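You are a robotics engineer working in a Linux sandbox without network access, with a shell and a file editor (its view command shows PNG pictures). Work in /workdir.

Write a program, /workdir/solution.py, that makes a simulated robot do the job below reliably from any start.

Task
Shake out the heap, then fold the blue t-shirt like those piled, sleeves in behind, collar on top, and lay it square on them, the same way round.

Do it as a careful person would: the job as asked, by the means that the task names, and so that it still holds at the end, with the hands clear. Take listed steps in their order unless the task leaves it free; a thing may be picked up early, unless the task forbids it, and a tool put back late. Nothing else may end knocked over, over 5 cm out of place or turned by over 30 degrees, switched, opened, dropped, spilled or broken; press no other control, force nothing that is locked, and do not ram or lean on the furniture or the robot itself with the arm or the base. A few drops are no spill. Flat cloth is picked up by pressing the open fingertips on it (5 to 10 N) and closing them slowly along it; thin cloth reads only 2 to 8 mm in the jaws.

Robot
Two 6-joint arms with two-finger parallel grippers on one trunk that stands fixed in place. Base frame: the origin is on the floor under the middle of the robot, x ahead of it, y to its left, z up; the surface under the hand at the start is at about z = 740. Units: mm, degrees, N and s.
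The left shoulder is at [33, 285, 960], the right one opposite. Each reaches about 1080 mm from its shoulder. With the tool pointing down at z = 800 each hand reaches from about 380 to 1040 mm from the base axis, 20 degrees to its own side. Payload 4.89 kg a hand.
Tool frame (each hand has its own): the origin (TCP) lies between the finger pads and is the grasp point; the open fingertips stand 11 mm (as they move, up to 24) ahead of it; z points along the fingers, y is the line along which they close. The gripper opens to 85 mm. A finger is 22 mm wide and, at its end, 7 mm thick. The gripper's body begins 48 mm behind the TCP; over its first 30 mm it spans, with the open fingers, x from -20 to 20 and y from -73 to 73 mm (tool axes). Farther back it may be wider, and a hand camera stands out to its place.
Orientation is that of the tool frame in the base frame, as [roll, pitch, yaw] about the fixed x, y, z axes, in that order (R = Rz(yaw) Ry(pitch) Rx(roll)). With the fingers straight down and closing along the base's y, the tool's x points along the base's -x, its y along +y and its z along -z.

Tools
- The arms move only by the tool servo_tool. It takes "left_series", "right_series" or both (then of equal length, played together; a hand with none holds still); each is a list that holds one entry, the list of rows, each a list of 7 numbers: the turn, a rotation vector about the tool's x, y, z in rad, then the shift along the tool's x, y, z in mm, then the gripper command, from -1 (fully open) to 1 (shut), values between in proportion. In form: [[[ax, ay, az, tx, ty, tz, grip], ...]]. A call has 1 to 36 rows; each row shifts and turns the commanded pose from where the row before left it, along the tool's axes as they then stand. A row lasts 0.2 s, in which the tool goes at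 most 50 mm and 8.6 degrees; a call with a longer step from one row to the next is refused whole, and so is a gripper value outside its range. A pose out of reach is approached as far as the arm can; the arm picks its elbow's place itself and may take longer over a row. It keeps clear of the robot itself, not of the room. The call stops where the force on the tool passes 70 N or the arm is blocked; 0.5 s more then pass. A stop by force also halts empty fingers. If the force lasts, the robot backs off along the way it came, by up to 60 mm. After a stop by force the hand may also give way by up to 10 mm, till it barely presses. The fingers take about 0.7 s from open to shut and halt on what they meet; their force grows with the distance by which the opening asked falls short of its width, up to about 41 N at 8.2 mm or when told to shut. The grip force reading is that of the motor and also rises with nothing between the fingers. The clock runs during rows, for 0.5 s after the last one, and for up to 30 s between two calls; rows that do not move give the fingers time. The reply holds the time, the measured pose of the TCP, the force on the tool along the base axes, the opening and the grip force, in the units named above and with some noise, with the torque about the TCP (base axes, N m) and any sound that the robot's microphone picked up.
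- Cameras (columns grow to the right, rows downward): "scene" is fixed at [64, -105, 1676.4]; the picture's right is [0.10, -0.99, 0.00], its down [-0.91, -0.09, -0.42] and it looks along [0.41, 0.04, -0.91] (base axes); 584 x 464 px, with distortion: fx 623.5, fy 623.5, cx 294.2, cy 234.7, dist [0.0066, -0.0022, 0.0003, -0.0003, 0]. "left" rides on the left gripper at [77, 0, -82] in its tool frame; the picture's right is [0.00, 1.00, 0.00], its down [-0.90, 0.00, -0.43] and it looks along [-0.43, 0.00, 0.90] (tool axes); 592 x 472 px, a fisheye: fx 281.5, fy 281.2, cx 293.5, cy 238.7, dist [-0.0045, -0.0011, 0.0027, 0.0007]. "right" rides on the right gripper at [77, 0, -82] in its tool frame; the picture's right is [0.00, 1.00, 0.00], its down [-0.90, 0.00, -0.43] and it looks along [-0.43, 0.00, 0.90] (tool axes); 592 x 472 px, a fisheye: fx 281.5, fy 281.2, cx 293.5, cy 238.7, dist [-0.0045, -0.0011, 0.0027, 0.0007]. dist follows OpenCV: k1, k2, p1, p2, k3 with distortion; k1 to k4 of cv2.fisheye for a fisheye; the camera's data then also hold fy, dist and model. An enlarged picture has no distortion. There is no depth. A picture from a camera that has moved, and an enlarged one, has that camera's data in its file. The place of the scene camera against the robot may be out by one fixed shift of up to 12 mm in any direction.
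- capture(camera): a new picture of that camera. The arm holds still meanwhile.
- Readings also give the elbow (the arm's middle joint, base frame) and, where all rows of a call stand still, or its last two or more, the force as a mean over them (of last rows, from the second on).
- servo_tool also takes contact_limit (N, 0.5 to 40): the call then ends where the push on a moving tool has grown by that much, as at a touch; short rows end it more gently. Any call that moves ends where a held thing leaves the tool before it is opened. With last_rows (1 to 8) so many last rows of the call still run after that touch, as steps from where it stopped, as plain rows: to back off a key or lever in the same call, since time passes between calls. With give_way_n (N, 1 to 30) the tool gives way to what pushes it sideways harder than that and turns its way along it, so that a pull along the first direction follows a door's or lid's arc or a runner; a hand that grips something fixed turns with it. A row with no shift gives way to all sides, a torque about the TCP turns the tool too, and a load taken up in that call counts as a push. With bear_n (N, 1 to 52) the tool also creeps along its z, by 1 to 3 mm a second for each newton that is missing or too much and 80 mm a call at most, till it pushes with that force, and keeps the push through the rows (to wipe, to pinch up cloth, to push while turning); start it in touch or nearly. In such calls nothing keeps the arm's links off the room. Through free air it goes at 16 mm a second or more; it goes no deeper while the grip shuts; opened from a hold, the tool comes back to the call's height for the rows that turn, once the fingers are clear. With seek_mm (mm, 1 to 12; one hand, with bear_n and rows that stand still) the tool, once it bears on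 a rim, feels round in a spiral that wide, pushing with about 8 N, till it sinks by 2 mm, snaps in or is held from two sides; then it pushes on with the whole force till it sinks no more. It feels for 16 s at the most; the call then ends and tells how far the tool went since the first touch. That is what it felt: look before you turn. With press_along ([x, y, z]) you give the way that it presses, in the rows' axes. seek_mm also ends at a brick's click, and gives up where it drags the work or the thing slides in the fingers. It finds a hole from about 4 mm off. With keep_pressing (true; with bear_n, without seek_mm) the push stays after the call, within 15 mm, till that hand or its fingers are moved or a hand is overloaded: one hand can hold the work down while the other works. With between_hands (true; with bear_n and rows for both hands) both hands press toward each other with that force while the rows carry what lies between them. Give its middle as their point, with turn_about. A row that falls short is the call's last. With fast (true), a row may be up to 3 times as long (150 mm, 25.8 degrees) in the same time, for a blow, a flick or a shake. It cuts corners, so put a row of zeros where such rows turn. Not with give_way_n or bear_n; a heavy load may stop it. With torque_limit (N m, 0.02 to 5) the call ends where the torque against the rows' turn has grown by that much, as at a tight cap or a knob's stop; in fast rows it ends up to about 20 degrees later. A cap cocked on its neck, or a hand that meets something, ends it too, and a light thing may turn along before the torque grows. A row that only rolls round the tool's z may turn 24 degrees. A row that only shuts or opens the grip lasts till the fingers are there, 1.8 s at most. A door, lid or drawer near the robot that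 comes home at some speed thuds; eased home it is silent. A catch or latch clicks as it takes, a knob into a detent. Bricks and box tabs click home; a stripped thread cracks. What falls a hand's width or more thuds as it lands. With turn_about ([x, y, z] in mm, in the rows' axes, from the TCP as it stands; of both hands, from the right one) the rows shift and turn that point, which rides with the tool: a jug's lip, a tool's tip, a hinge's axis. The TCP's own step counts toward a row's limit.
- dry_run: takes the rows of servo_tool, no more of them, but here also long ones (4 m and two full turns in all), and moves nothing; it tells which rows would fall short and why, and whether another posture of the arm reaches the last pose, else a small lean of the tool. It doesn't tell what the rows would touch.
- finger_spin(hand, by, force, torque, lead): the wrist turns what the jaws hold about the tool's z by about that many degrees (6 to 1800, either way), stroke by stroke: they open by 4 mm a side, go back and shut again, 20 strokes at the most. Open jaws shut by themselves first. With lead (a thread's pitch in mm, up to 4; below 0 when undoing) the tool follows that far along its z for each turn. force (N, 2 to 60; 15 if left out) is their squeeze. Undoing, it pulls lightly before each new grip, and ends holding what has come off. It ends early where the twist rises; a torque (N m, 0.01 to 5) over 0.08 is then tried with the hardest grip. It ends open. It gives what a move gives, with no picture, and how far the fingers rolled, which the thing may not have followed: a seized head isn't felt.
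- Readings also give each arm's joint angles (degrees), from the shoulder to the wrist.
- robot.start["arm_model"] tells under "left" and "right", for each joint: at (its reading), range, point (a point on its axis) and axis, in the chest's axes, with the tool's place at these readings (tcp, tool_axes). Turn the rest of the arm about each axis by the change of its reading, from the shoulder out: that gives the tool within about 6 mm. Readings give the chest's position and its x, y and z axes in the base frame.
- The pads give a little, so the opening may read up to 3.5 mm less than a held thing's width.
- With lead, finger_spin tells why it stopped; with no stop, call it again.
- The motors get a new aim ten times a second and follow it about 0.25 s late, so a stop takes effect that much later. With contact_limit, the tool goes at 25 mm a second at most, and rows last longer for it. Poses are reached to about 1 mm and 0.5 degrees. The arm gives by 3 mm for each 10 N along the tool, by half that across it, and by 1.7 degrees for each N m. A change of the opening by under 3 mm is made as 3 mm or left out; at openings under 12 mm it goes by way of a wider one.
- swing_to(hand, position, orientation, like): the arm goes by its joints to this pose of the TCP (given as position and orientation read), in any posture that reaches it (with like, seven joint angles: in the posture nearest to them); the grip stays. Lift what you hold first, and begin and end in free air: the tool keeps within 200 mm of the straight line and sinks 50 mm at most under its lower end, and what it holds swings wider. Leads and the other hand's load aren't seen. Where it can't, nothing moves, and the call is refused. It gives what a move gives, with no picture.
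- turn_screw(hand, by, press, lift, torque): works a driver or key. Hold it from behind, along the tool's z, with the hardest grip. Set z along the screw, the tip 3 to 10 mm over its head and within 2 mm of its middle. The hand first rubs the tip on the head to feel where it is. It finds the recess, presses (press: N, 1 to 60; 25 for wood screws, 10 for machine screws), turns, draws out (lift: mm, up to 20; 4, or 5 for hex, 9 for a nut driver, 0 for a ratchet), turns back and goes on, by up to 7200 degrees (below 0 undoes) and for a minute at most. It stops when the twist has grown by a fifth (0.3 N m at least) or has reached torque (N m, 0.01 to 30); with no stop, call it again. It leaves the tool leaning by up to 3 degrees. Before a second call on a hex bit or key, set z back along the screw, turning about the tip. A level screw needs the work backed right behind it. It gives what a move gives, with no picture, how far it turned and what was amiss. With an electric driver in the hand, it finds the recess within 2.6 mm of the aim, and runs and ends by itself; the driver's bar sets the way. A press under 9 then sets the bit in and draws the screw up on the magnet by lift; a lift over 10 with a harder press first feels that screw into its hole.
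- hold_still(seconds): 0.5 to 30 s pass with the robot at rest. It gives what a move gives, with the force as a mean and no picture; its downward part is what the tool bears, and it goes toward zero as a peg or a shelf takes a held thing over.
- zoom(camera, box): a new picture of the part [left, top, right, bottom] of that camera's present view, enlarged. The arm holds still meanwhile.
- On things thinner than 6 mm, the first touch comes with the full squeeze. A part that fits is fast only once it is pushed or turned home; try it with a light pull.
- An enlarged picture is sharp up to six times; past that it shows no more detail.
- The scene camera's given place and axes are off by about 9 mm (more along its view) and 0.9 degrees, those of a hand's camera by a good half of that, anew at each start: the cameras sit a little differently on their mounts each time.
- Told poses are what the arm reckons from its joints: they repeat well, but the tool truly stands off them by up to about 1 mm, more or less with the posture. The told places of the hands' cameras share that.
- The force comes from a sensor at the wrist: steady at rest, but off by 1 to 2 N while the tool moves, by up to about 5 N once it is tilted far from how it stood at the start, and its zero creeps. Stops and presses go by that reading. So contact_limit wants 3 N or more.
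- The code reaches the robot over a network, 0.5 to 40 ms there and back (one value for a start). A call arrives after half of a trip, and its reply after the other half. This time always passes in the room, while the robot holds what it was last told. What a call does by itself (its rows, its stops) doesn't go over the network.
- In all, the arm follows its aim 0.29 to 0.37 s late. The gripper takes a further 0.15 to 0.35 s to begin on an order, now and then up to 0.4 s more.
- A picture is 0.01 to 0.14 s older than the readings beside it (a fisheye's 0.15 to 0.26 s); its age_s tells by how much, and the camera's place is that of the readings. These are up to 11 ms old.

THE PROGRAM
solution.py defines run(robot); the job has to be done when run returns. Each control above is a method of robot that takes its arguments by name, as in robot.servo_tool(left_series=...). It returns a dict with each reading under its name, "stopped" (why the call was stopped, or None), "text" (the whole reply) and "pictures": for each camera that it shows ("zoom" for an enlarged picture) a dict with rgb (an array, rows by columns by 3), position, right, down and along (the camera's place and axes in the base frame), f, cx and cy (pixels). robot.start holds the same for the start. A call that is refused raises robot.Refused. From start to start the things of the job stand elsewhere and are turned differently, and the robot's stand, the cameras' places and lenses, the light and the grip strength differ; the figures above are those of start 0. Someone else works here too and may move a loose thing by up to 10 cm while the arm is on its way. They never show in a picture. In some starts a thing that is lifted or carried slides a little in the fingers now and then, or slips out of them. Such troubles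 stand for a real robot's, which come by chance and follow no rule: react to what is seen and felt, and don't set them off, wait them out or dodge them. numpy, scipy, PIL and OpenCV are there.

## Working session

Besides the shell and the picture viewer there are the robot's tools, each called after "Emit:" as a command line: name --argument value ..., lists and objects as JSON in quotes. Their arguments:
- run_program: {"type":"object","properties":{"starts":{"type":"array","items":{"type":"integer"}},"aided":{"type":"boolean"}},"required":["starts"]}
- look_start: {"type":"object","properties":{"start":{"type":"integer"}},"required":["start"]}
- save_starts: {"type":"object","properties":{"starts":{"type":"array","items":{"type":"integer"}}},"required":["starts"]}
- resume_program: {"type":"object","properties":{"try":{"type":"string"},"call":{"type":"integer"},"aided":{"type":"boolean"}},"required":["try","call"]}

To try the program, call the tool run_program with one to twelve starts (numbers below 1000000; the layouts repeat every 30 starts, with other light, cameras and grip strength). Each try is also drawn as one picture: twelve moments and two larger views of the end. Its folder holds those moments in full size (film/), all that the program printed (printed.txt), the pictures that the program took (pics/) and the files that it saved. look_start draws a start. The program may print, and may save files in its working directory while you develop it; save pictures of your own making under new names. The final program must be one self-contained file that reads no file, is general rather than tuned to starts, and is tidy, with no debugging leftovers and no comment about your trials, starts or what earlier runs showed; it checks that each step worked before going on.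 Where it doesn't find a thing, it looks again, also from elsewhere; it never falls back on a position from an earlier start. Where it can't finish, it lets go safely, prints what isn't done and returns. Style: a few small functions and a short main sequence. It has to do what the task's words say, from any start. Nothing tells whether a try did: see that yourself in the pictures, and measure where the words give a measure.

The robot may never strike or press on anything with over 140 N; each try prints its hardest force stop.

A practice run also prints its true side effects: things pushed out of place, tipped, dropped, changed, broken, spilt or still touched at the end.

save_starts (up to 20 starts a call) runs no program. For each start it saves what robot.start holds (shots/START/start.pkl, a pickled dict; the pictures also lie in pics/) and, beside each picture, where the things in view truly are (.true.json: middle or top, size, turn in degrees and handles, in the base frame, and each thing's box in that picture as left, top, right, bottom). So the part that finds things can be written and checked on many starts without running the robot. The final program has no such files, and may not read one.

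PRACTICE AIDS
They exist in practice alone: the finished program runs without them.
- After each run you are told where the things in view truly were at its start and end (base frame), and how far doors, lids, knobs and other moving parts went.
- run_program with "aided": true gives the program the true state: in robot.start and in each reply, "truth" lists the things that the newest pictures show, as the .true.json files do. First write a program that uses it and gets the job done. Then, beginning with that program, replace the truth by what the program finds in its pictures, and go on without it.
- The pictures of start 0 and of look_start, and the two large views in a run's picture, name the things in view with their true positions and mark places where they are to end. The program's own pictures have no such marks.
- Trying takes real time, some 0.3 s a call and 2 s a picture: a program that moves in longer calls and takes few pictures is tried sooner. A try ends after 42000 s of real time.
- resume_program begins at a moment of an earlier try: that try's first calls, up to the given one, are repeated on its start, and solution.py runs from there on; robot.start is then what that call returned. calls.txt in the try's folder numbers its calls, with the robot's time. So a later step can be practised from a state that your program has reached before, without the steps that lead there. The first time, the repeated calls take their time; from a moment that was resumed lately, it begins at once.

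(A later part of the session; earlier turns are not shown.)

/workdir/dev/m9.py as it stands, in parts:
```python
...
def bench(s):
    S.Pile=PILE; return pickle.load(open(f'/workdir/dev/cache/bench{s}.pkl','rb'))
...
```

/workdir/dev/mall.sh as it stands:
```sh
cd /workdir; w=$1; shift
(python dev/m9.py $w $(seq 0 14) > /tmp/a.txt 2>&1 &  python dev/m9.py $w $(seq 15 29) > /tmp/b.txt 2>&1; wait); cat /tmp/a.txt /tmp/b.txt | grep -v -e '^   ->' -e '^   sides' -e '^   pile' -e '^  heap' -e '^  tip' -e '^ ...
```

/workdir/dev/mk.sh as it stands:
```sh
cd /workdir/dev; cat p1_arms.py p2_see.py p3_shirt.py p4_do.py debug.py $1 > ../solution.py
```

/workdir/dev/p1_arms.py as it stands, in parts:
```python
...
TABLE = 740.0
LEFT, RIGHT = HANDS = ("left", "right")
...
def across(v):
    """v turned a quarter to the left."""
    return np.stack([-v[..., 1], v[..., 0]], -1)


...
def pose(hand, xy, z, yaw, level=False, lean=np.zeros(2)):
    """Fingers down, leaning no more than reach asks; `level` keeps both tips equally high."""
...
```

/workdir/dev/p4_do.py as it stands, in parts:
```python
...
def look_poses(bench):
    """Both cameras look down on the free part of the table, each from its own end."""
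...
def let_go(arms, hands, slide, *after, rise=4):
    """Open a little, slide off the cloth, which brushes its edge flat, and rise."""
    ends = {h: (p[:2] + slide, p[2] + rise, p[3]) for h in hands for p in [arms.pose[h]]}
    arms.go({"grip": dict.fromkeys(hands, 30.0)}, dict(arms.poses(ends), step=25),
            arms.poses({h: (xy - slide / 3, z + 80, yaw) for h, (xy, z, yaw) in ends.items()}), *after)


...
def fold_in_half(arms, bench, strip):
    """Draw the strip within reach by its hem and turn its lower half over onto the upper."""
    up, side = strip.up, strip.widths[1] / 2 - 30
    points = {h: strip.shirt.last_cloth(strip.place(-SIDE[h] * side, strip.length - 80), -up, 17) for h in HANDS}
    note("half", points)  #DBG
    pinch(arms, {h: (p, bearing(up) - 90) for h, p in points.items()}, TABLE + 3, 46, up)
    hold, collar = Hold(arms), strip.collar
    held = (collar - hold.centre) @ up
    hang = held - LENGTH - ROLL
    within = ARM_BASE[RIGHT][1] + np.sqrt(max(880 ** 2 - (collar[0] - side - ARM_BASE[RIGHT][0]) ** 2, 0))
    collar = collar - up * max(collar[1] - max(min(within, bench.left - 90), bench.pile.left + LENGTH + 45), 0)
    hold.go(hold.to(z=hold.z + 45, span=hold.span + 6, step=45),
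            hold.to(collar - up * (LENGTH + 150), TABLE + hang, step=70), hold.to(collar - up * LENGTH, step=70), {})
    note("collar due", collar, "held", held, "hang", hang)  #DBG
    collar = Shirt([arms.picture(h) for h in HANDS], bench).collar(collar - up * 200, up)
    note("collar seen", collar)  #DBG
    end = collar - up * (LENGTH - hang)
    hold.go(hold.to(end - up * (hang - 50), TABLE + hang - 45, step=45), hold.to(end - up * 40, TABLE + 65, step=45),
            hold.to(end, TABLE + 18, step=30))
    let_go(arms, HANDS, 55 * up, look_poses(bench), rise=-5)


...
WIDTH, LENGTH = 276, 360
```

```bash
cd /workdir; cat dev/e9.py dev/debug.py; cat dev/m9.py
```

```text
def VARIANT(bench): return -4 if int(bench.pile.centre[0]) % 2 else -9


def advance(arms, bench, done):
    pics = [arms.picture(h) for h in HANDS]
    shirt = Shirt(pics, bench)
    axis, extent = shirt.axis()
    note("=== look", done, "extent", extent, bearing(axis), "area", len(shirt.points) * 4)
    last = done[-1] if done else None
    if last == "half":
        packet = Strip(shirt); tell_strip(packet)
        if 280 < packet.length < 420:
            lay_on_pile(arms, bench, packet)
            snap(arms, "end", (*HANDS, "scene"))
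            for yaw in (-90, 90):
                arms.go({RIGHT: pile_pose(bench.pile, yaw)}); snap(arms, "turned", (RIGHT,))
            return "pile"
    if last == "far side":
        strip = Strip(shirt); tell_strip(strip)
        if 640 < strip.length < 720 and strip.bulge < 40 and (abs(strip.widths - WIDTH) < 45).all():
            fold_in_half(arms, bench, strip)
            return "half"
        spread_by_side(arms, bench, {h: shirt.tip(h, lambda p: p @ [-1, SIDE[h]]) for h in HANDS})
        return "near side"
    if not done or extent < 360 or last == "half":
        shake_heap(arms, bench, Shirt(pics, bench, TABLE + 55))
        return "heap"
    flanks = [f for f in tell(shirt) if f.score > (0.68 if last in ("side", "near side") else 0.74)]
    if flanks and flanks[0].up @ unit(105) < 0:
        shake_by_tip(arms, bench, shirt, -flanks[0].up - [0.3, 0])
        return "tip"
    flanks = [f for f in flanks if f.up @ unit(105) > 0] if done[-4:] != ["side"] * 4 else []
    for f in flanks:
        if f.side == -1 and f.square() and f.up[1] > 0.85:
            crease = f.crease(WIDTH / 2) if last == "near side" and f.lettering < 300 else None
            if crease is not None and reachable(bench, {RIGHT: f.hem_corner()}) and f.sleeve() is not None:
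                fold_far_side(arms, bench, f, crease)
                return "far side"
            points = {LEFT: f.shoulder(WIDTH / 2 + 4), RIGHT: f.hem(WIDTH / 2 - 6)}
            if reachable(bench, points):
                spread_by_side(arms, bench, points, 0, -f.out)
                return "near side" if f.lettering > 500 else "side"
    for f in flanks:
        points = {LEFT: f.shoulder(160), RIGHT: f.hem_corner()}
        if reachable(bench, points):
            spread_by_side(arms, bench, points, 54)
            return "side"
    points = shirt.free_side() if last == "ends" else None
    if points and reachable(bench, points):
        spread_by_side(arms, bench, points)
        return "side"
    if last == "tip" and (extent > 520 or done[-2:] == ["tip"] * 2):
        spread_by_ends(arms, bench, shirt, {LEFT: axis, RIGHT: -axis})
        return "ends"
    if last in ("ends", "side") and extent > 620 and done[-3:] != ["ends"] * 3 and done[-4:] != ["side"] * 4:
        way = 1 if last == "ends" else -1
        spread_by_ends(arms, bench, shirt, {LEFT: unit(90 + 24 * way), RIGHT: unit(-90 + 25 * way)})
        return "ends"
    shake_by_tip(arms, bench, shirt, axis if last == "tip" else -axis)
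    return "tip"


def run(robot):
    arms = Arms(Logged(robot)); t0 = time.time()
    bench = survey(arms); note(bench.near, bench.far, bench.left, bench.pile.centre, bench.pile.angle, bench.pile.left)
    done = []
    while "pile" not in done and len(done) < 14 and done.count('trouble') < 3:
        if time.time() - t0 > LIMIT + (3500 if done[-1:] in (["near side"], ["far side"], ["half"]) else 0):
            snap(arms, "timeout", HANDS); break
        try:
            done.append(advance(arms, bench, done))
        except Trouble as why:
            note("TROUBLE", why); done.append("trouble")
            snap(arms, "trouble", ("scene",))
            try: put_down(arms, bench)
            except Trouble as why: note("TROUBLE2", why); done.append("trouble"); arms.go(look_poses(bench))
        except Exception:
            import traceback; note(traceback.format_exc()); break
    note("finished", done, time.time() - t0); print(done)
LIMIT = 7000


import pickle, time
np.set_printoptions(precision=1, suppress=True, linewidth=200)
def note(*a):
    with open('log.txt', 'a') as f: print(*[round(float(x), 2) if isinstance(x, (float, np.floating)) else x for x in a], file=f)
def snap(arms, tag, cams=('scene', 'right')):
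    note('snap', tag)
    for c in cams: arms.picture(c)
class Logged:
    def __init__(s, robot):
        s.r, s.start, s.Refused, s.n, s.t = robot, robot.start, robot.Refused, 0, robot.start.get('time', 0); s.t0 = time.time()
    def servo_tool(s, **k):
        t = time.time(); r = s.r.servo_tool(**k); s.n += 1
        n = len(next(v for a, v in k.items() if 'series' in a)[0])
        note(f"#{s.n} rows {n}{' bear' if 'bear_n' in k else ''} t={r['time']:.1f} (+{r['time']-s.t:.1f}) real {time.time()-t:.0f}",
             *[f"|{h[0]} {np.round(r[h+'_position']).astype(int)} F{np.array(r[h+'_force'])} w{r[h+'_grip_width']:.1f}" for h in HANDS if h+'_series' in k], r['stopped'] or '')
        if True: open('texts.txt', 'a').write(f"#{s.n}\n{r['text']}\n")
        s.t = r['time']; return r
    def keep(s, r, c):
        s.n += 1; tr = [t for t in r.get('truth') or [] if 'works' in t['name']]
        if type(s.r).__name__ != 'Mock':
            pickle.dump(dict(pic=r['pictures'][c], truth=tr[0] if tr else None, time=r.get('time')), open(f'c{s.n:03d}_{c}.pkl', 'wb'))
        note(f'#{s.n} cap {c}', *([np.array(tr[0]['own_corners']).astype(int).tolist(), tr[0]['neck'], tr[0]['lies_open']] if tr and c == 'right' else []))
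        return r
    def capture(s, camera): return s.keep(s.r.capture(camera=camera), camera)
    def zoom(s, **k): return s.keep(s.r.zoom(**k), 'zoom')
    def __getattr__(s, k): return getattr(s.r, k)
def tell(shirt):
    fl = shirt.flanks()
    for f in fl: note('flank', f.side, 'score', f.score, 'share', f.match.share, f.match.origin, f.match.angle, 'corner', f.corner and f.corner.share, f.square(), 'letters', f.lettering)
    return fl
def tell_strip(s):
    note('strip', s.collar, bearing(s.up), 'len', s.length, 'w', s.widths, 'bulge', s.bulge, 'skew', s.skew, 'letters', len(s.shirt.lettering) * 4)
# kinematic check of all handling steps on every layout, with made-up cloth
import sys,os,glob,pickle; sys.path[:0]=['/workdir','/workdir/dev']; os.chdir('/tmp')
import solution as S, numpy as np, types
from mock import Mock
S.press=lambda arms,aims,f:(arms.go(aims),aims)[1]
S.snap=lambda *a:0
S.note=lambda *a:0
S.Arms.holds=lambda s,h,least=0: s.opening[h]==0
NS=types.SimpleNamespace
PILE=S.Pile
def bench(s):
    S.Pile=PILE; return pickle.load(open(f'/workdir/dev/cache/bench{s}.pkl','rb'))
def strip(collar,up,L):
    st=NS(length=L,up=up,collar=collar,widths=np.array([280,280]),place=lambda o,d:collar-d*up+o*S.across(up))
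    st.shirt=NS(last_cloth=lambda p,u,i:p+u*(80-i)); return st
def stretch(self,most):
    self.go(self.to(self.centre - S.unit(self.angle) * (self.true-self.span) / 2, span=self.true))
S.Hold.stretch=stretch
rec={}
old=S.let_go
def let_go(arms,hands,slide,*after,**k):
    rec['p']={h:arms.pose[h][:2].copy() for h in hands}; old(arms,hands,slide,*after,**k)
S.let_go=let_go
oldp=S.pinch
def pinch(arms,spots,*a,**k):
    oldp(arms,spots,*a,**k)
    if V: print('     pinch',{h:(S.np.round(arms.pose[h]).astype(int).tolist(),round(spots[h][1]),round(S.radius(h,spots[h][0]))) for h in spots})
S.pinch=pinch
V='v' in sys.argv[1] if __name__=='__main__' else 0
def say(*a):
    if V: print(*a)
if __name__=='__main__':
  what=sys.argv[1]
  for s in map(int,sys.argv[2:]):
   try:
    b=bench(s); m=Mock(s); m.bench=b; a=S.Arms(S.Logged(m)); a.corner=np.array([b.far,b.left]); print('==',s,b.near,b.far,b.left,round(b.pile.left))
    a.go({h: S.pose(h, (540, 260 * S.SIDE[h]), S.TABLE + 460, 0) for h in S.HANDS}); a.go(S.look_poses(b)); pl=b.pile.left
    P=b.pile; S.Pile=lambda pics:P
    def ends(e): S.spread_by_ends(a,b,NS(tip=lambda h,sc:e[h]),None); say('  ends',{h:p.round() for h,p in rec['p'].items()},m.t); return rec['p']
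    if 'h' in what:
        heap=[t for t in m.start['truth'] if 'works' in t['name']][0]
        c=np.mean(np.array(heap['own_corners'])[:,:2],0) if 'own_corners' in heap else None
        S.shake_heap(a,b,NS(points=c[None])); say('  heap',c.round(),m.t)
        tipxy=np.array([max(b.near+170,450),pl+170])*.8+.2*rec['p']['left']
        S.shake_by_tip(a,b,NS(tip=lambda h,sc:tipxy,points=((tipxy+rec['p']['left'])/2)[None]),None); say('  tip',tipxy.round(),m.t)
        S.Hold.true=760
        p=ends({'right':rec['p']['left'].copy(),'left':np.array([min(b.far-110,900),b.left-90])})
        p=ends({'right':p['right']-[5,0],'left':p['left']-[250,0]})
        S.Hold.true=650; t=m.t
        q=p['right']*.41+p['left']*.59-[410,0]; q[0]=max(q[0],b.near+22,345)
        S.spread_by_side(a,b,{'right':p['right']-[5,0],'left':q},54); say('   -> side',{h:q.round() for h,q in rec['p'].items()},round(m.t-t,1))
        S.spread_by_side(a,b,{'left':p['left']-[130,0],'right':np.array([max(p['right'][0]-400,b.near+30,350),p['right'][1]+170])}); say('   -> side H',round(m.t-t,1))
    if 'f' in what:
        S.Hold.true=645; t=m.t; xc=max(b.near+48,350); y,sp=S.berth(b,645)
        S.spread_by_side(a,b,{'left':np.array([xc+300,y+310]),'right':np.array([xc+340,y-310])},0,np.array([-1.,0])); p=rec['p']
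        say('   -> near side',{h:q.round() for h,q in p.items()},round(m.t-t,1)); t=m.t
        collar=p['left']+[113,45]; place=lambda o,d:collar-np.stack([o,d],-1)
        F=NS(match=NS(place=place),side=-1,shirt=NS(depth=np.full(S.GRID.shape[:2],50),bench=b),hem_corner=lambda:place(-214,661))
        F.sleeve=lambda:S.Flank.sleeve(F)
        S.fold_far_side(a,b,F,place(np.array([138,138]),np.array([50,650])))
        say('   -> far side',F.sleeve()-collar,round(m.t-t,1)); t=m.t
        def col(start,up): rec['c']=start+200*up; return rec['c']
        S.Shirt=lambda *a:NS(collar=col)
        S.fold_in_half(a,b,strip(collar,S.unit(90),684))
        say('   -> half',rec['c'].round(),round(m.t-t,1)); t=m.t
        S.lay_on_pile(a,b,strip(rec['c'],S.unit(90),360)); say('   -> pile',round(m.t-t,1))
        for yaw in (-90,90): a.go({'right':S.pile_pose(P,yaw)})
   except S.Trouble as e: print('   TROUBLE',e)
```

```bash
cd /workdir; sh dev/mk.sh e9.py; time sh dev/mall.sh hf; cat dev/mock.py; cat dev/looks.py; cat dev/t6.py
```

```text
== 0 248.0 894.0 566.0 -227
    !!! ['fold_in_half', 'let_go', 'let_go'] {'near': (3, (35, 8, 2))}
    !!! ['lay_on_pile', 'pinch', 'pinch'] {'near': (10, (43, 8, 2))}
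    !!! ['lay_on_pile', 'pinch', 'pinch'] {'near': (0, (44, 8, 2))}
== 3 248.0 944.0 558.0 -150
    !!! ['fold_in_half', 'let_go', 'let_go'] {'near': (5, (28, 2, 3))}
    !!! ['lay_on_pile', 'pinch', 'pinch'] {'near': (9, (43, 8, 2))}
    !!! ['lay_on_pile', 'pinch', 'pinch'] {'near': (0, (44, 8, 2))}
== 7 238.0 898.0 574.0 -226
    !!! ['fold_in_half', 'let_go', 'let_go'] {'near': (3, (35, 8, 2))}
    !!! ['lay_on_pile', 'pinch', 'pinch'] {'near': (10, (43, 8, 2))}
    !!! ['lay_on_pile', 'pinch', 'pinch'] {'near': (0, (44, 8, 2))}
== 8 294.0 1004.0 560.0 -186
    !!! ['fold_in_half', 'let_go', 'let_go'] {'near': (5, (31, 2, 3))}
    !!! ['lay_on_pile', 'pinch', 'pinch'] {'near': (10, (43, 8, 2))}
    !!! ['lay_on_pile', 'pinch', 'pinch'] {'near': (0, (44, 8, 2))}
== 9 344.0 1048.0 696.0 -68
    !!! ['fold_in_half', 'let_go', 'let_go'] {'near': (5, (32, 2, 3))}
== 11 236.0 898.0 566.0 -219
    !!! ['fold_in_half', 'let_go', 'let_go'] {'near': (3, (35, 8, 2))}
    !!! ['lay_on_pile', 'pinch', 'pinch'] {'near': (10, (43, 8, 2))}
    !!! ['lay_on_pile', 'pinch', 'pinch'] {'near': (0, (44, 8, 2))}
== 13 280.0 998.0 676.0 -135
    !!! ['fold_in_half', 'let_go', 'let_go'] {'near': (3, (35, 8, 2))}
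    !!! ['lay_on_pile', 'pinch', 'pinch'] {'near': (9, (43, 8, 2))}
    !!! ['lay_on_pile', 'pinch', 'pinch'] {'near': (0, (44, 8, 2))}
== 17 238.0 902.0 532.0 -246
    !!! ['fold_in_half', 'let_go', 'let_go'] {'near': (3, (35, 8, 2))}
    !!! ['lay_on_pile', 'pinch', 'pinch'] {'near': (10, (43, 8, 2))}
    !!! ['lay_on_pile', 'pinch', 'pinch'] {'near': (0, (44, 8, 2))}
== 18 238.0 904.0 558.0 -289
    !!! ['fold_in_half', 'let_go', 'let_go'] {'near': (3, (35, 8, 2))}
    !!! ['lay_on_pile', 'pinch', 'pinch'] {'near': (10, (43, 8, 2))}
    !!! ['lay_on_pile', 'pinch', 'pinch'] {'near': (0, (44, 8, 2))}
== 19 300.0 998.0 558.0 -182
    !!! ['fold_in_half', 'let_go', 'let_go'] {'near': (5, (30, 2, 3))}
    !!! ['lay_on_pile', 'pinch', 'pinch'] {'near': (9, (43, 8, 2))}
    !!! ['lay_on_pile', 'pinch', 'pinch'] {'near': (0, (44, 8, 2))}
== 20 300.0 998.0 568.0 -255
    !!! ['fold_in_half', 'let_go', 'let_go'] {'near': (3, (35, 8, 2))}
    !!! ['lay_on_pile', 'pinch', 'pinch'] {'near': (10, (43, 8, 2))}
    !!! ['lay_on_pile', 'pinch', 'pinch'] {'near': (0, (44, 8, 2))}
== 21 244.0 952.0 612.0 -192
    !!! ['fold_in_half', 'let_go', 'let_go'] {'near': (3, (35, 8, 2))}
    !!! ['lay_on_pile', 'pinch', 'pinch'] {'near': (9, (43, 8, 2))}
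    !!! ['lay_on_pile', 'pinch', 'pinch'] {'near': (0, (44, 8, 2))}
== 22 248.0 942.0 522.0 -216
    !!! ['fold_in_half', 'let_go', 'let_go'] {'near': (5, (30, 2, 3))}
    !!! ['lay_on_pile', 'pinch', 'pinch'] {'near': (10, (43, 8, 2))}
    !!! ['lay_on_pile', 'pinch', 'pinch'] {'near': (0, (44, 8, 2))}
== 23 292.0 1000.0 568.0 -179
    !!! ['fold_in_half', 'let_go', 'let_go'] {'near': (5, (31, 2, 3))}
    !!! ['lay_on_pile', 'pinch', 'pinch'] {'near': (9, (43, 8, 2))}
    !!! ['lay_on_pile', 'pinch', 'pinch'] {'near': (0, (44, 8, 2))}
== 27 248.0 944.0 572.0 -259
    !!! ['fold_in_half', 'let_go', 'let_go'] {'near': (3, (35, 8, 2))}
    !!! ['lay_on_pile', 'pinch', 'pinch'] {'near': (10, (43, 8, 2))}
    !!! ['lay_on_pile', 'pinch', 'pinch'] {'near': (0, (44, 8, 2))}
== 28 236.0 898.0 564.0 -223
    !!! ['fold_in_half', 'let_go', 'let_go'] {'near': (3, (35, 8, 2))}
    !!! ['lay_on_pile', 'pinch', 'pinch'] {'near': (10, (43, 8, 2))}
    !!! ['lay_on_pile', 'pinch', 'pinch'] {'near': (0, (44, 8, 2))}
== 29 296.0 998.0 650.0 -156
    !!! ['fold_in_half', 'let_go', 'let_go'] {'near': (3, (35, 8, 2))}
    !!! ['lay_on_pile', 'pinch', 'pinch'] {'near': (9, (43, 8, 2))}
    !!! ['lay_on_pile', 'pinch', 'pinch'] {'near': (0, (44, 8, 2))}
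import pickle,sys,json,numpy as np
sys.path.insert(0,'/workdir/dev')
from kin import *
def segdist(a,b,c,d):
    t=np.linspace(0,1,12)[:,None]
    return np.linalg.norm((a+(b-a)*t)[:,None]-(c+(d-c)*t)[None],axis=2).min()
class Mock:
    mock=True
    class Refused(Exception): pass
    def __init__(s,start,truthfn=None):
        s.start=pickle.load(open(f'/workdir/shots/{start}/start.pkl','rb'))
        s.start['truth']=sum([json.load(open(f'/workdir/shots/{start}/pics/000_{c}.true.json'))['things'] for c in('scene','left','right')],[])
        s.arm={h:Arm(s.start['arm_model'][h]) for h in('left','right')}
        s.q={h:s.arm[h].at.copy() for h in s.arm}; s.t=0; s.g={h:-1 for h in s.arm}; s.truthfn=truthfn; s.issues=[]; s.n=0
    def reply(s):
        r=dict(time=round(s.t,1),stopped=None,text='',pictures={})
        for h in s.arm:
            x,R,_,_=s.arm[h].fk(s.q[h])
            r[h+'_position']=list(x); r[h+'_orientation']=list(Rot.from_matrix(R).as_euler('xyz',degrees=True))
            r[h+'_force']=[0,0,0]; r[h+'_grip_width']=max(4,(1-s.g[h])*42.5); r[h+'_grasp_force']=0
            r[h+'_joint angles']=list(np.degrees(np.insert(s.q[h],2,0)))
        return r
    def caps(s,h):
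        x,R,P,A=s.arm[h].fk(s.q[h]); z=R[:,2]; w=55 if s.g[h]<0.5 else 45; o=(P[1]-P[0])/np.linalg.norm(P[1]-P[0])
        return [(P[2],P[3],42),(P[3],P[4],45),(P[4]+(P[4]-P[5])*.4,P[5],45),(P[5]-z*50,x-z*140,45),(x-z*100+R[:,1]*(w-30),x-z*100-R[:,1]*(w-30),35),(x-z*60+R[:,1]*(w-10),x-z*60-R[:,1]*(w-10),18),(x+R@[77,0,-92],x+R@[77,0,-100],22),(x,x-z*50,8),
                (P[1],P[2]+131*o,54),(P[0],P[1]+15*o,62),(P[2],P[2]+140*o,56)]
    def servo_tool(s,left_series=None,right_series=None,fast=False,**kw):
        s.n+=1
        ser={h:v[0] for h,v in(('left',left_series),('right',right_series)) if v}
        T={h:s.arm[h].fk(s.q[h])[:2] for h in ser}; k=3 if fast else 1; bad={}
        N=len(next(iter(ser.values()))); assert N<=36
        for i in range(N):
            for h in ser:
                r=np.array(ser[h][i]); p,R=T[h]
                if np.linalg.norm(r[3:6])>50*k or np.degrees(np.linalg.norm(r[:3]))>8.6*k: bad[h+' step']=(i,r.round(2).tolist())
                T[h]=p+R@r[3:6],R@Rot.from_rotvec(r[:3]).as_matrix()
                q,e,P=s.arm[h].ik(*T[h],s.q[h])
                if np.degrees(np.abs(q-s.q[h]).max())>40: bad[h+' speed']=(i,np.degrees(q-s.q[h]).round().tolist())
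                s.q[h]=q; s.g[h]=r[6]
                if e>2: bad[h+' reach']=(i,round(e),T[h][0].round().tolist(),np.degrees(q).round().tolist())
                low=[min(a[2],b[2])-w for a,b,w in s.caps(h)[:7]]
                if min(low)<745: bad[h+' low']=(i,np.round(low).tolist())
            L,Rr=s.caps('left'),s.caps('right')
            d=min((segdist(a,b,c,e)-w-v,j,k2) for j,(a,b,w) in enumerate(L) for k2,(c,e,v) in enumerate(Rr))
            if d[0]<(45 if max(d[1:])>7 else 32) and d[0]<bad.get('near',(0,(99,)))[1][0]: bad['near']=(i,(round(d[0]),*d[1:]))
            if getattr(s,'bench',None):
                w=max(max(a[1],c[1])+r for a,c,r in L[:7])+15-s.bench.left
                f=max(max(a[0],c[0])+r for a,c,r in L+Rr)-s.bench.far
                if w>125 and w>bad.get('shelf',(0,0))[1]: bad['shelf']=(i,round(w))
                if f>-12 and f>bad.get('wall',(0,0))[1]: bad['wall']=(i,round(f))
            for h in ser:
                if abs(np.degrees(s.q[h][2]))>152: bad[h+' elbow']=(i,round(np.degrees(s.q[h][2])))
            s.t+=.2
        s.t+=.5
        if bad and not(N<3 and s.issues) and not (N==10 and s.issues and s.issues[-1][0]>=s.n-2): s.issues.append((s.n,bad)); import traceback; print('   !!!',[f.name for f in traceback.extract_stack()[1:-4] if f.name not in('go','play')],bad)
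        return s.reply()
    def capture(s,camera):
        s.n+=1
        r=s.reply(); r['pictures']={camera:s.start['pictures'][camera]}
        if s.truthfn: r['truth']=s.truthfn(s,r)
        return r
    def zoom(s,camera,box):
        r=s.capture(camera); r['pictures']['zoom']=r['pictures'][camera]; return r
# all saved looks (left+right picture pairs from the look poses) with bench and truth
import sys,re,glob,pickle; sys.path[:0]=['/workdir','/workdir/dev']
import solution as S, numpy as np
def pic(run,n): return pickle.load(open(glob.glob(f'/workdir/runs/{run}/c{int(n):03d}_*.pkl')[0],'rb'))
_b={}
def bench(run):
    if run not in _b:
        try: _b[run]=S.Bench([pic(run,2)['pic'],pic(run,3)['pic']])
        except Exception: _b[run]=pickle.load(open(f'/workdir/dev/cache/bench{int(run.split("start")[1])%30}.pkl','rb'))
    return _b[run]
def looks(pat):
    for d in sorted(glob.glob(f'/workdir/runs/{pat}')):
        run=d.split('/')[-1]; L=open(d+'/log.txt').read().split('\n')
        for i,l in enumerate(L):
            m=re.match(r'#(\d+) cap left',l)
            if m and 'cap right' in L[i+1] and L[i+2].startswith('==='):
                t=re.findall(r"'(\w+)'",L[i+2]); yield run,int(m[1]),t[-1] if t else 'start'
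def shirt(run,n):
    a,b=pic(run,n),pic(run,n+1)
    return S.Shirt([a['pic'],b['pic']],bench(run)),b['truth'] or a['truth']
import sys,os,time; sys.path[:0]=['/workdir','/workdir/dev']; os.chdir('/tmp/w')
import solution as S, numpy as np, looks as L
S.note=lambda *a: print('      ',*a)
class Stop(Exception): pass
def stub(name):
    def f(arms,bench,*a,**k):
        print('   ->',name,[ {h:np.round(p) for h,p in x.items()} if isinstance(x,dict) else (np.round(x,1) if isinstance(x,np.ndarray) else type(x).__name__) for x in a])
    return f
for n in 'shake_heap shake_by_tip spread_by_ends spread_by_side fold_far_side fold_in_half lay_on_pile'.split(): setattr(S,n,stub(n))
S.snap=lambda *a,**k:None
class A:
    def __init__(s,run,n): s.p={'left':L.pic(run,n)['pic'],'right':L.pic(run,n+1)['pic']}
    def picture(s,h): return s.p[h]
for run,n,last in L.looks(sys.argv[1]):
    print(run,n,last)
    done={'start':[]}.get(last,['heap',last])
    t=time.process_time()
    try: S.advance(A(run,n),L.bench(run),done)
    except S.Trouble as e: print('  TROUBLE',e)
    print('   cpu',round(time.process_time()-t,1))
real	0m43.782s
user	1m25.518s
sys	0m0.225s
```

```bash
cd /workdir; python dev/m9.py hfv 0 3 9 2>&1 | cut -c1-250; cat dev/gap.py; cat dev/kin.py; tail -15 runs/017_start56/log.txt | cut -c1-250
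```

```text
== 0 248.0 894.0 566.0 -227
  heap [456.   3.] 15.199999999999983
     pinch {'left': ([503, 53, 742, 56, 0, 0], 56, 592)}
  tip [517.  44.] 33.39999999999995
     pinch {'left': ([800, 476, 742, -90, 0, 0], -90, 726), 'right': ([366, -148, 742, 57, 0, 0], 57, 414)}
  ends {'left': array([782., 546.]), 'right': array([ 782., -172.])} 48.90000000000012
     pinch {'left': ([547, 551, 745, -71, -5, 14], -71, 489), 'right': ([762, -177, 742, 109, 0, 0], 109, 759)}
  ends {'left': array([782., 546.]), 'right': array([ 782., -172.])} 64.20000000000029
     pinch {'left': ([384, 263, 744, -46, -6, 6], -46, 354), 'right': ([765, -183, 742, 134, 0, 0], 134, 759)}
   -> side {'left': array([363., 491.]), 'right': array([ 310., -157.])} 15.5
     pinch {'left': ([668, 546, 745, -90, 0, 16], -90, 605), 'right': ([367, 6, 742, 64, 0, 0], 64, 528)}
   -> side H 31.0
     pinch {'left': ([625, 476, 742, -86, 0, 0], -86, 593), 'right': ([665, -144, 742, 94, 0, 0], 94, 688)}
   -> near side {'left': array([350., 490.]), 'right': array([ 350., -155.])} 15.3
     pinch {'left': ([770, 349, 742, -90, 0, 0], -90, 738), 'right': ([652, -126, 742, 90, 0, 0], 90, 683)}
   -> far side [ 332. -186.] 10.5
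     pinch {'left': ([573, -109, 744, 0, -3, 0], 0, 754), 'right': ([353, -109, 744, 0, 3, 0], 0, 411)}
   !!! ['fold_in_half', 'let_go', 'let_go'] {'near': (3, (35, 8, 2))}
   -> half [463. 410.] 12.8
   !!! ['lay_on_pile', 'pinch', 'pinch'] {'near': (10, (43, 8, 2))}
   !!! ['lay_on_pile', 'pinch', 'pinch'] {'near': (0, (44, 8, 2))}
     pinch {'left': ([581, 328, 746, 0, -1, 0], 0, 524), 'right': ([345, 328, 746, 0, 1, 0], 0, 830)}
   -> pile 19.3
== 3 248.0 944.0 558.0 -150
  heap [554.  66.] 15.199999999999983
     pinch {'left': ([515, 114, 742, 47, 0, 0], 47, 564)}
  tip [527. 103.] 32.99999999999994
     pinch {'left': ([850, 468, 742, -90, 0, 0], -90, 775), 'right': ([367, -70, 742, 50, 0, 0], 50, 467)}
  ends {'left': array([832., 538.]), 'right': array([832., -95.])} 49.300000000000125
     pinch {'left': ([597, 544, 745, -69, -5, 14], -69, 535), 'right': ([812, -101, 742, 111, 0, 0], 111, 833)}
  ends {'left': array([832., 538.]), 'right': array([832., -95.])} 65.2000000000003
     pinch {'left': ([433, 290, 742, -43, -1, 1], -43, 389), 'right': ([816, -107, 742, 137, 0, 0], 137, 833)}
   -> side {'left': array([363., 538.]), 'right': array([310., -95.])} 15.7
     pinch {'left': ([718, 538, 745, -90, 0, 16], -90, 653), 'right': ([418, 83, 742, 60, 0, 0], 60, 619)}
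   -> side H 31.8
     pinch {'left': ([625, 530, 745, -86, -1, 14], -86, 600), 'right': ([665, -90, 742, 94, 0, 0], 94, 712)}
   -> near side {'left': array([350., 538.]), 'right': array([350., -95.])} 15.5
     pinch {'left': ([770, 397, 742, -90, 0, 0], -90, 735), 'right': ([652, -78, 742, 90, 0, 0], 90, 705)}
   -> far side [ 332. -186.] 10.5
     pinch {'left': ([573, -61, 744, 0, -3, 0], 0, 719), 'right': ([353, -61, 744, 0, 3, 0], 0, 446)}
   !!! ['fold_in_half', 'let_go', 'let_go'] {'near': (5, (28, 2, 3))}
   -> half [463. 410.] 12.8
   !!! ['lay_on_pile', 'pinch', 'pinch'] {'near': (9, (43, 8, 2))}
   !!! ['lay_on_pile', 'pinch', 'pinch'] {'near': (0, (44, 8, 2))}
     pinch {'left': ([581, 328, 746, 0, -1, 0], 0, 524), 'right': ([345, 328, 746, 0, 1, 0], 0, 830)}
   -> pile 18.5
== 9 344.0 1048.0 696.0 -68
  heap [621. 122.] 15.399999999999983
     pinch {'left': ([585, 208, 742, 49, 0, 0], 49, 582)}
  tip [597. 197.] 33.199999999999946
     pinch {'left': ([916, 606, 742, -90, 0, 0], -90, 860), 'right': ([386, 13, 742, 50, 0, 0], 50, 542)}
  ends {'left': array([936., 676.]), 'right': array([932., -13.])} 49.50000000000013
     pinch {'left': ([701, 681, 745, -71, -5, 14], -71, 676), 'right': ([920, -27, 747, 153, 24, -12], 109, 958)}
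  ends {'left': array([936., 676.]), 'right': array([932., -13.])} 66.00000000000031
     pinch {'left': ([536, 405, 742, -45, 0, 0], -45, 465), 'right': ([921, -27, 747, 156, 23, -10], 135, 958)}
   -> side {'left': array([446., 635.]), 'right': array([392., -13.])} 16.5
     pinch {'left': ([822, 676, 745, -90, 0, 16], -90, 789), 'right': ([518, 165, 742, 62, 0, 0], 62, 746)}
   -> side H 32.6
     pinch {'left': ([667, 618, 743, -86, 0, 3], -86, 663), 'right': ([707, -2, 742, 94, 0, 0], 94, 792)}
   -> near side {'left': array([392., 632.]), 'right': array([392., -13.])} 15.5
     pinch {'left': ([812, 491, 742, -90, 0, 0], -90, 780), 'right': ([694, 16, 742, 90, 0, 0], 90, 790)}
   -> far side [ 332. -186.] 10.5
     pinch {'left': ([615, 33, 744, 0, -3, 0], 0, 690), 'right': ([395, 33, 744, 0, 3, 0], 0, 545)}
   !!! ['fold_in_half', 'let_go', 'let_go'] {'near': (5, (32, 2, 3))}
   -> half [505. 394.] 12.6
     pinch {'left': ([623, 312, 746, 0, -1, 0], 0, 568), 'right': ([387, 312, 746, 0, 1, 0], 0, 831)}
   -> pile 18.3
import sys,re,glob; sys.path[:0]=['/workdir','/workdir/dev']
import numpy as np
from mock import Mock,segdist
import ast
res=[]
for d in sorted(glob.glob('/workdir/runs/01[67]*')):
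    s=int(d.split('start')[1])%30; m=Mock(s)
    for blk in open(d+'/texts.txt').read().split('\n#'):
        try:
            for h in('left','right'):
                q=ast.literal_eval(re.search(h+r'_joint angles: (.*)',blk)[1]); m.q[h]=np.radians(np.delete(q,2)); m.g[h]=1-float(re.search(h+r'_grip_width: (.*)',blk)[1])/42.5
        except Exception as e: continue
        L,R=m.caps('left'),m.caps('right')
        g=min((segdist(a,b,c,e)-w-v,j,k) for j,(a,b,w) in enumerate(L) for k,(c,e,v) in enumerate(R))
        flag='other arm' in blk
        if flag or g[0]<50 or 'short by' in blk: print(d[-11:],blk.split('\n')[0],np.round(g),re.findall(r'row \d+: .*?\)|blocked.*?\)',blk))
import numpy as np
from scipy.spatial.transform import Rotation as Rot
class Arm:
    def __init__(s,m,chest=(0,0,960)):
        k=[0,1,3,4,5,6]
        s.at=np.radians(np.array(m['at'])[k]); s.rng=np.radians(np.array(m['range'])[k])
        s.pt=np.array(m['point'])[k]+chest; s.ax=np.array(m['axis'])[k]; s.ax/=np.linalg.norm(s.ax,axis=1)[:,None]
        s.tcp=np.array(m['tcp'])+chest; s.R=Rot.from_matrix(np.array(m['tool_axes']).T).as_matrix()
    def fk(s,q):
        R=np.eye(3);t=np.zeros(3);P=[];A=[]
        for i in range(6):
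            P.append(R@s.pt[i]+t);A.append(R@s.ax[i])
            r=Rot.from_rotvec(s.ax[i]*(q[i]-s.at[i])).as_matrix()
            t=t+R@(s.pt[i]-r@s.pt[i]);R=R@r
        return R@s.tcp+t,R@s.R,np.array(P),np.array(A)
    def ik(s,p,R,q,it=40):
        q=q.copy()
        for _ in range(it):
            x,Q,P,A=s.fk(q)
            e=np.r_[p-x,300*Rot.from_matrix(R@Q.T).as_rotvec()]
            if np.abs(e).max()<.2:break
            J=np.vstack([np.cross(A,x-P).T,300*A.T])
            d=np.linalg.solve(J.T@J+100*np.eye(6),J.T@e); d*=min(1,.3/np.abs(d).max())
            q=np.clip(q+d,s.rng[:,0],s.rng[:,1])
        return q,np.abs(e).max(),P
=== look ['heap', 'tip', 'ends', 'tip', 'ends', 'side', 'near side', 'far side', 'half', 'trouble'] extent 295.33 95.44 area 9620
TROUBLE the shirt is not in view
snap trouble
#107 cap scene
#108 rows 2 t=208.0 (+3.0) real 9 |l [ 573  249 1102] F[0.6 0.2 0. ] w40.8 |r [ 572 -202 1104] F[ 0.3 -0.8 -0.1] w40.1 
#109 rows 1 t=209.5 (+1.5) real 4 |l [ 573  250 1104] F[0.6 0.2 0.4] w85.3 |r [ 572 -200 1104] F[ 0.2 -0.7 -0.2] w85.3 
#110 cap left
#111 cap right [[328, -445, 855], [305, -509, 826], [278, -630, 829], [300, -478, 792]] [302.0, -503.0, 809.0] 0.15
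=== look ['heap', 'tip', 'ends', 'tip', 'ends', 'side', 'near side', 'far side', 'half', 'trouble', 'trouble'] extent 305.11 94.89 area 10288
TROUBLE the shirt is not in view
snap trouble
#112 cap scene
#113 rows 2 t=211.5 (+2.0) real 5 |l [ 573  250 1104] F[0.6 0.1 0.1] w40.5 |r [ 572 -200 1104] F[ 0.5 -0.6 -0.3] w40.1 
#114 rows 1 t=213.1 (+1.6) real 5 |l [ 573  250 1104] F[0.7 0.2 0.4] w85.3 |r [ 572 -200 1104] F[ 0.2 -0.8  0. ] w85.3 
finished ['heap', 'tip', 'ends', 'tip', 'ends', 'side', 'near side', 'far side', 'half', 'trouble', 'trouble', 'trouble'] 7250.51
```

```bash
cd /workdir; python dev/gap.py 2>&1 | cut -c1-250; grep -n -i -B3 -A3 'other arm\|blocked' runs/017_start56/log.txt | cut -c1-260 | head -40
```

```text
016_start42 61 [50.  2.  3.] []
016_start42 62 [49.  2.  3.] []
016_start42 63 [49.  2.  3.] []
016_start56 61 [11.  2.  8.] ['row 11: the arm would meet the other arm; short by 39.0 mm and 4.0 degrees)', 'row 11: the arm would meet the other arm; short by 34.0 mm and 1.0 degrees)']
016_start56 62 [10.  5.  9.] ['row 2: the arm would meet the other arm; short by 18.0 mm and 0.0 degrees)', 'row 2: the arm would meet the other arm; short by 18.0 mm and 0.0 degrees)', 'blocked (arm near the other arm)']
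016_start56 64 [17.  5.  9.] []
017_start56 95 [33.  3.  2.] ['row 14: the arm would meet the other arm; short by 76.0 mm and 9.0 degrees)']
017_start56 97 [30.  2. 10.] ['row 3: the arm would meet the other arm; short by 11.0 mm and 1.0 degrees)', 'row 3: the arm would meet the other arm; short by 20.0 mm and 2.0 degrees)']
017_start56 101 [47.  2.  8.] ['row 9: the arm would meet the other arm; short by 6.0 mm and 0.0 degrees)', 'blocked (arm near the other arm)']
163-#98 cap scene
164-#99 cap left
165-#100 cap right [[267, -395, 1057], [282, -564, 1037], [246, -628, 953], [248, -501, 877]] [292.0, -490.0, 1055.0] 0.08
166:#101 rows 18 t=199.8 (+2.6) real 132 |l [ 309 -384 1060] F[ 0.9 -1.5 -0.6] w78.5 |r [ 312 -612 1055] F[ 0.6 -2.7 -0.4] w77.9 stopped in row 10 (left hand): the arm was blocked (arm near the other arm); the commanded pose is now the measured one
167:TROUBLE stopped in row 10 (left hand): the arm was blocked (arm near the other arm); the commanded pose is now the measured one
168-snap trouble
169-#102 cap scene
170-#103 rows 2 t=201.5 (+1.7) real 10 |l [ 309 -382 1059] F[ 0.6 -0.3  0.3] w40.1 |r [ 311 -611 1056] F[ 0.4 -0.6 -0.3] w40.1 
```

```bash
cd /workdir; python - <<'E'
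import re
p='dev/p4_do.py'; s=open(p).read()
s=s.replace("max(min(within, bench.left - 90), bench.pile.left + LENGTH + 45)","max(min(within, 320), bench.pile.left + LENGTH + 45)")
s=s.replace("""    let_go(arms, HANDS, 55 * up, look_poses(bench), rise=-5)""","""    let_go(arms, HANDS, 55 * up, {RIGHT: look_poses(bench)[RIGHT]}, look_poses(bench), rise=-5)""")
open(p,'w').write(s)
p='dev/mock.py'; s=open(p).read()
s=s.replace("(45 if max(d[1:])>7 else 32)","(50 if max(d[1:])>7 else 42)")
open(p,'w').write(s)
E
sh dev/mk.sh e9.py; sh dev/mall.sh hf
```

```text
== 0 248.0 894.0 566.0 -227
    !!! ['fold_in_half', 'let_go', 'let_go'] {'near': (5, (14, 2, 3))}
== 1 442.0 1146.0 618.0 -179
    !!! ['fold_in_half', 'let_go', 'let_go'] {'near': (5, (3, 2, 3))}
== 2 444.0 1158.0 630.0 -181
    !!! ['fold_in_half', 'let_go', 'let_go'] {'near': (5, (3, 2, 3))}
== 3 248.0 944.0 558.0 -150
    !!! ['fold_in_half', 'let_go', 'let_go'] {'near': (5, (-1, 2, 3))}
== 4 496.0 1188.0 748.0 -37
    !!! ['fold_in_half', 'let_go', 'let_go'] {'near': (6, (8, 2, 3))}
== 5 390.0 1102.0 674.0 -146
    !!! ['fold_in_half', 'let_go', 'let_go'] {'near': (5, (-4, 2, 3))}
== 6 444.0 1150.0 606.0 -199
    !!! ['fold_in_half', 'let_go', 'let_go'] {'near': (5, (8, 2, 3))}
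== 7 238.0 898.0 574.0 -226
    !!! ['fold_in_half', 'let_go', 'let_go'] {'near': (5, (14, 2, 3))}
== 8 294.0 1004.0 560.0 -186
    !!! ['fold_in_half', 'let_go', 'let_go'] {'near': (5, (5, 2, 3))}
== 9 344.0 1048.0 696.0 -68
    !!! ['fold_in_half', 'let_go', 'let_go'] {'near': (6, (-16, 2, 3))}
== 10 388.0 1102.0 652.0 -94
    !!! ['fold_in_half', 'let_go', 'let_go'] {'near': (6, (-8, 2, 3))}
== 11 236.0 898.0 566.0 -219
    !!! ['fold_in_half', 'let_go', 'let_go'] {'near': (5, (13, 2, 3))}
== 12 386.0 1096.0 664.0 -161
    !!! ['fold_in_half', 'let_go', 'let_go'] {'near': (5, (-2, 2, 3))}
== 13 280.0 998.0 676.0 -135
    !!! ['fold_in_half', 'let_go', 'let_go'] {'near': (5, (-6, 2, 3))}
== 14 444.0 1150.0 804.0 27
    !!! ['fold_in_half', 'let_go', 'let_go'] {'near': (6, (39, 2, 3))}
== 15 238.0 890.0 470.0 -375
    !!! ['fold_in_half', 'let_go', 'let_go'] {'near': (5, (28, 2, 3))}
== 16 440.0 1144.0 614.0 -185
    !!! ['fold_in_half', 'let_go', 'let_go'] {'near': (5, (3, 2, 3))}
== 17 238.0 902.0 532.0 -246
    !!! ['fold_in_half', 'let_go', 'let_go'] {'near': (5, (15, 2, 3))}
== 18 238.0 904.0 558.0 -289
    !!! ['fold_in_half', 'let_go', 'let_go'] {'near': (5, (20, 2, 3))}
== 19 300.0 998.0 558.0 -182
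    !!! ['fold_in_half', 'let_go', 'let_go'] {'near': (5, (4, 2, 3))}
== 20 300.0 998.0 568.0 -255
    !!! ['fold_in_half', 'let_go', 'let_go'] {'near': (5, (12, 2, 3))}
== 21 244.0 952.0 612.0 -192
    !!! ['fold_in_half', 'let_go', 'let_go'] {'near': (5, (8, 2, 3))}
== 22 248.0 942.0 522.0 -216
    !!! ['fold_in_half', 'let_go', 'let_go'] {'near': (5, (10, 2, 3))}
== 23 292.0 1000.0 568.0 -179
    !!! ['fold_in_half', 'let_go', 'let_go'] {'near': (5, (4, 2, 3))}
== 24 240.0 902.0 474.0 -255
    !!! ['fold_in_half', 'let_go', 'let_go'] {'near': (5, (16, 2, 3))}
== 25 328.0 1042.0 616.0 -164
    !!! ['fold_in_half', 'let_go', 'let_go'] {'near': (5, (-2, 2, 3))}
== 26 270.0 888.0 468.0 -358
    !!! ['fold_in_half', 'let_go', 'let_go'] {'near': (5, (27, 2, 3))}
== 27 248.0 944.0 572.0 -259
    !!! ['fold_in_half', 'let_go', 'let_go'] {'near': (5, (15, 2, 3))}
== 28 236.0 898.0 564.0 -223
    !!! ['fold_in_half', 'let_go', 'let_go'] {'near': (5, (13, 2, 3))}
== 29 296.0 998.0 650.0 -156
    !!! ['fold_in_half', 'let_go', 'let_go'] {'near': (5, (-3, 2, 3))}
```

```bash
cd /workdir; python - <<'E'
p='dev/p4_do.py'; s=open(p).read()
s=s.replace("""    let_go(arms, HANDS, 55 * up, {RIGHT: look_poses(bench)[RIGHT]}, look_poses(bench), rise=-5)""","""    clear = {RIGHT: pose(RIGHT, end + across(up) * side - up * 160, TABLE + 200, 20)}
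    let_go(arms, HANDS, 55 * up, clear, look_poses(bench), rise=-5)""")
open(p,'w').write(s)
E
sh dev/mk.sh e9.py; sh dev/mall.sh hf
```

```text
== 4 496.0 1188.0 748.0 -37
    !!! ['fold_in_half', 'let_go', 'let_go'] {'near': (5, (41, 2, 3))}
```

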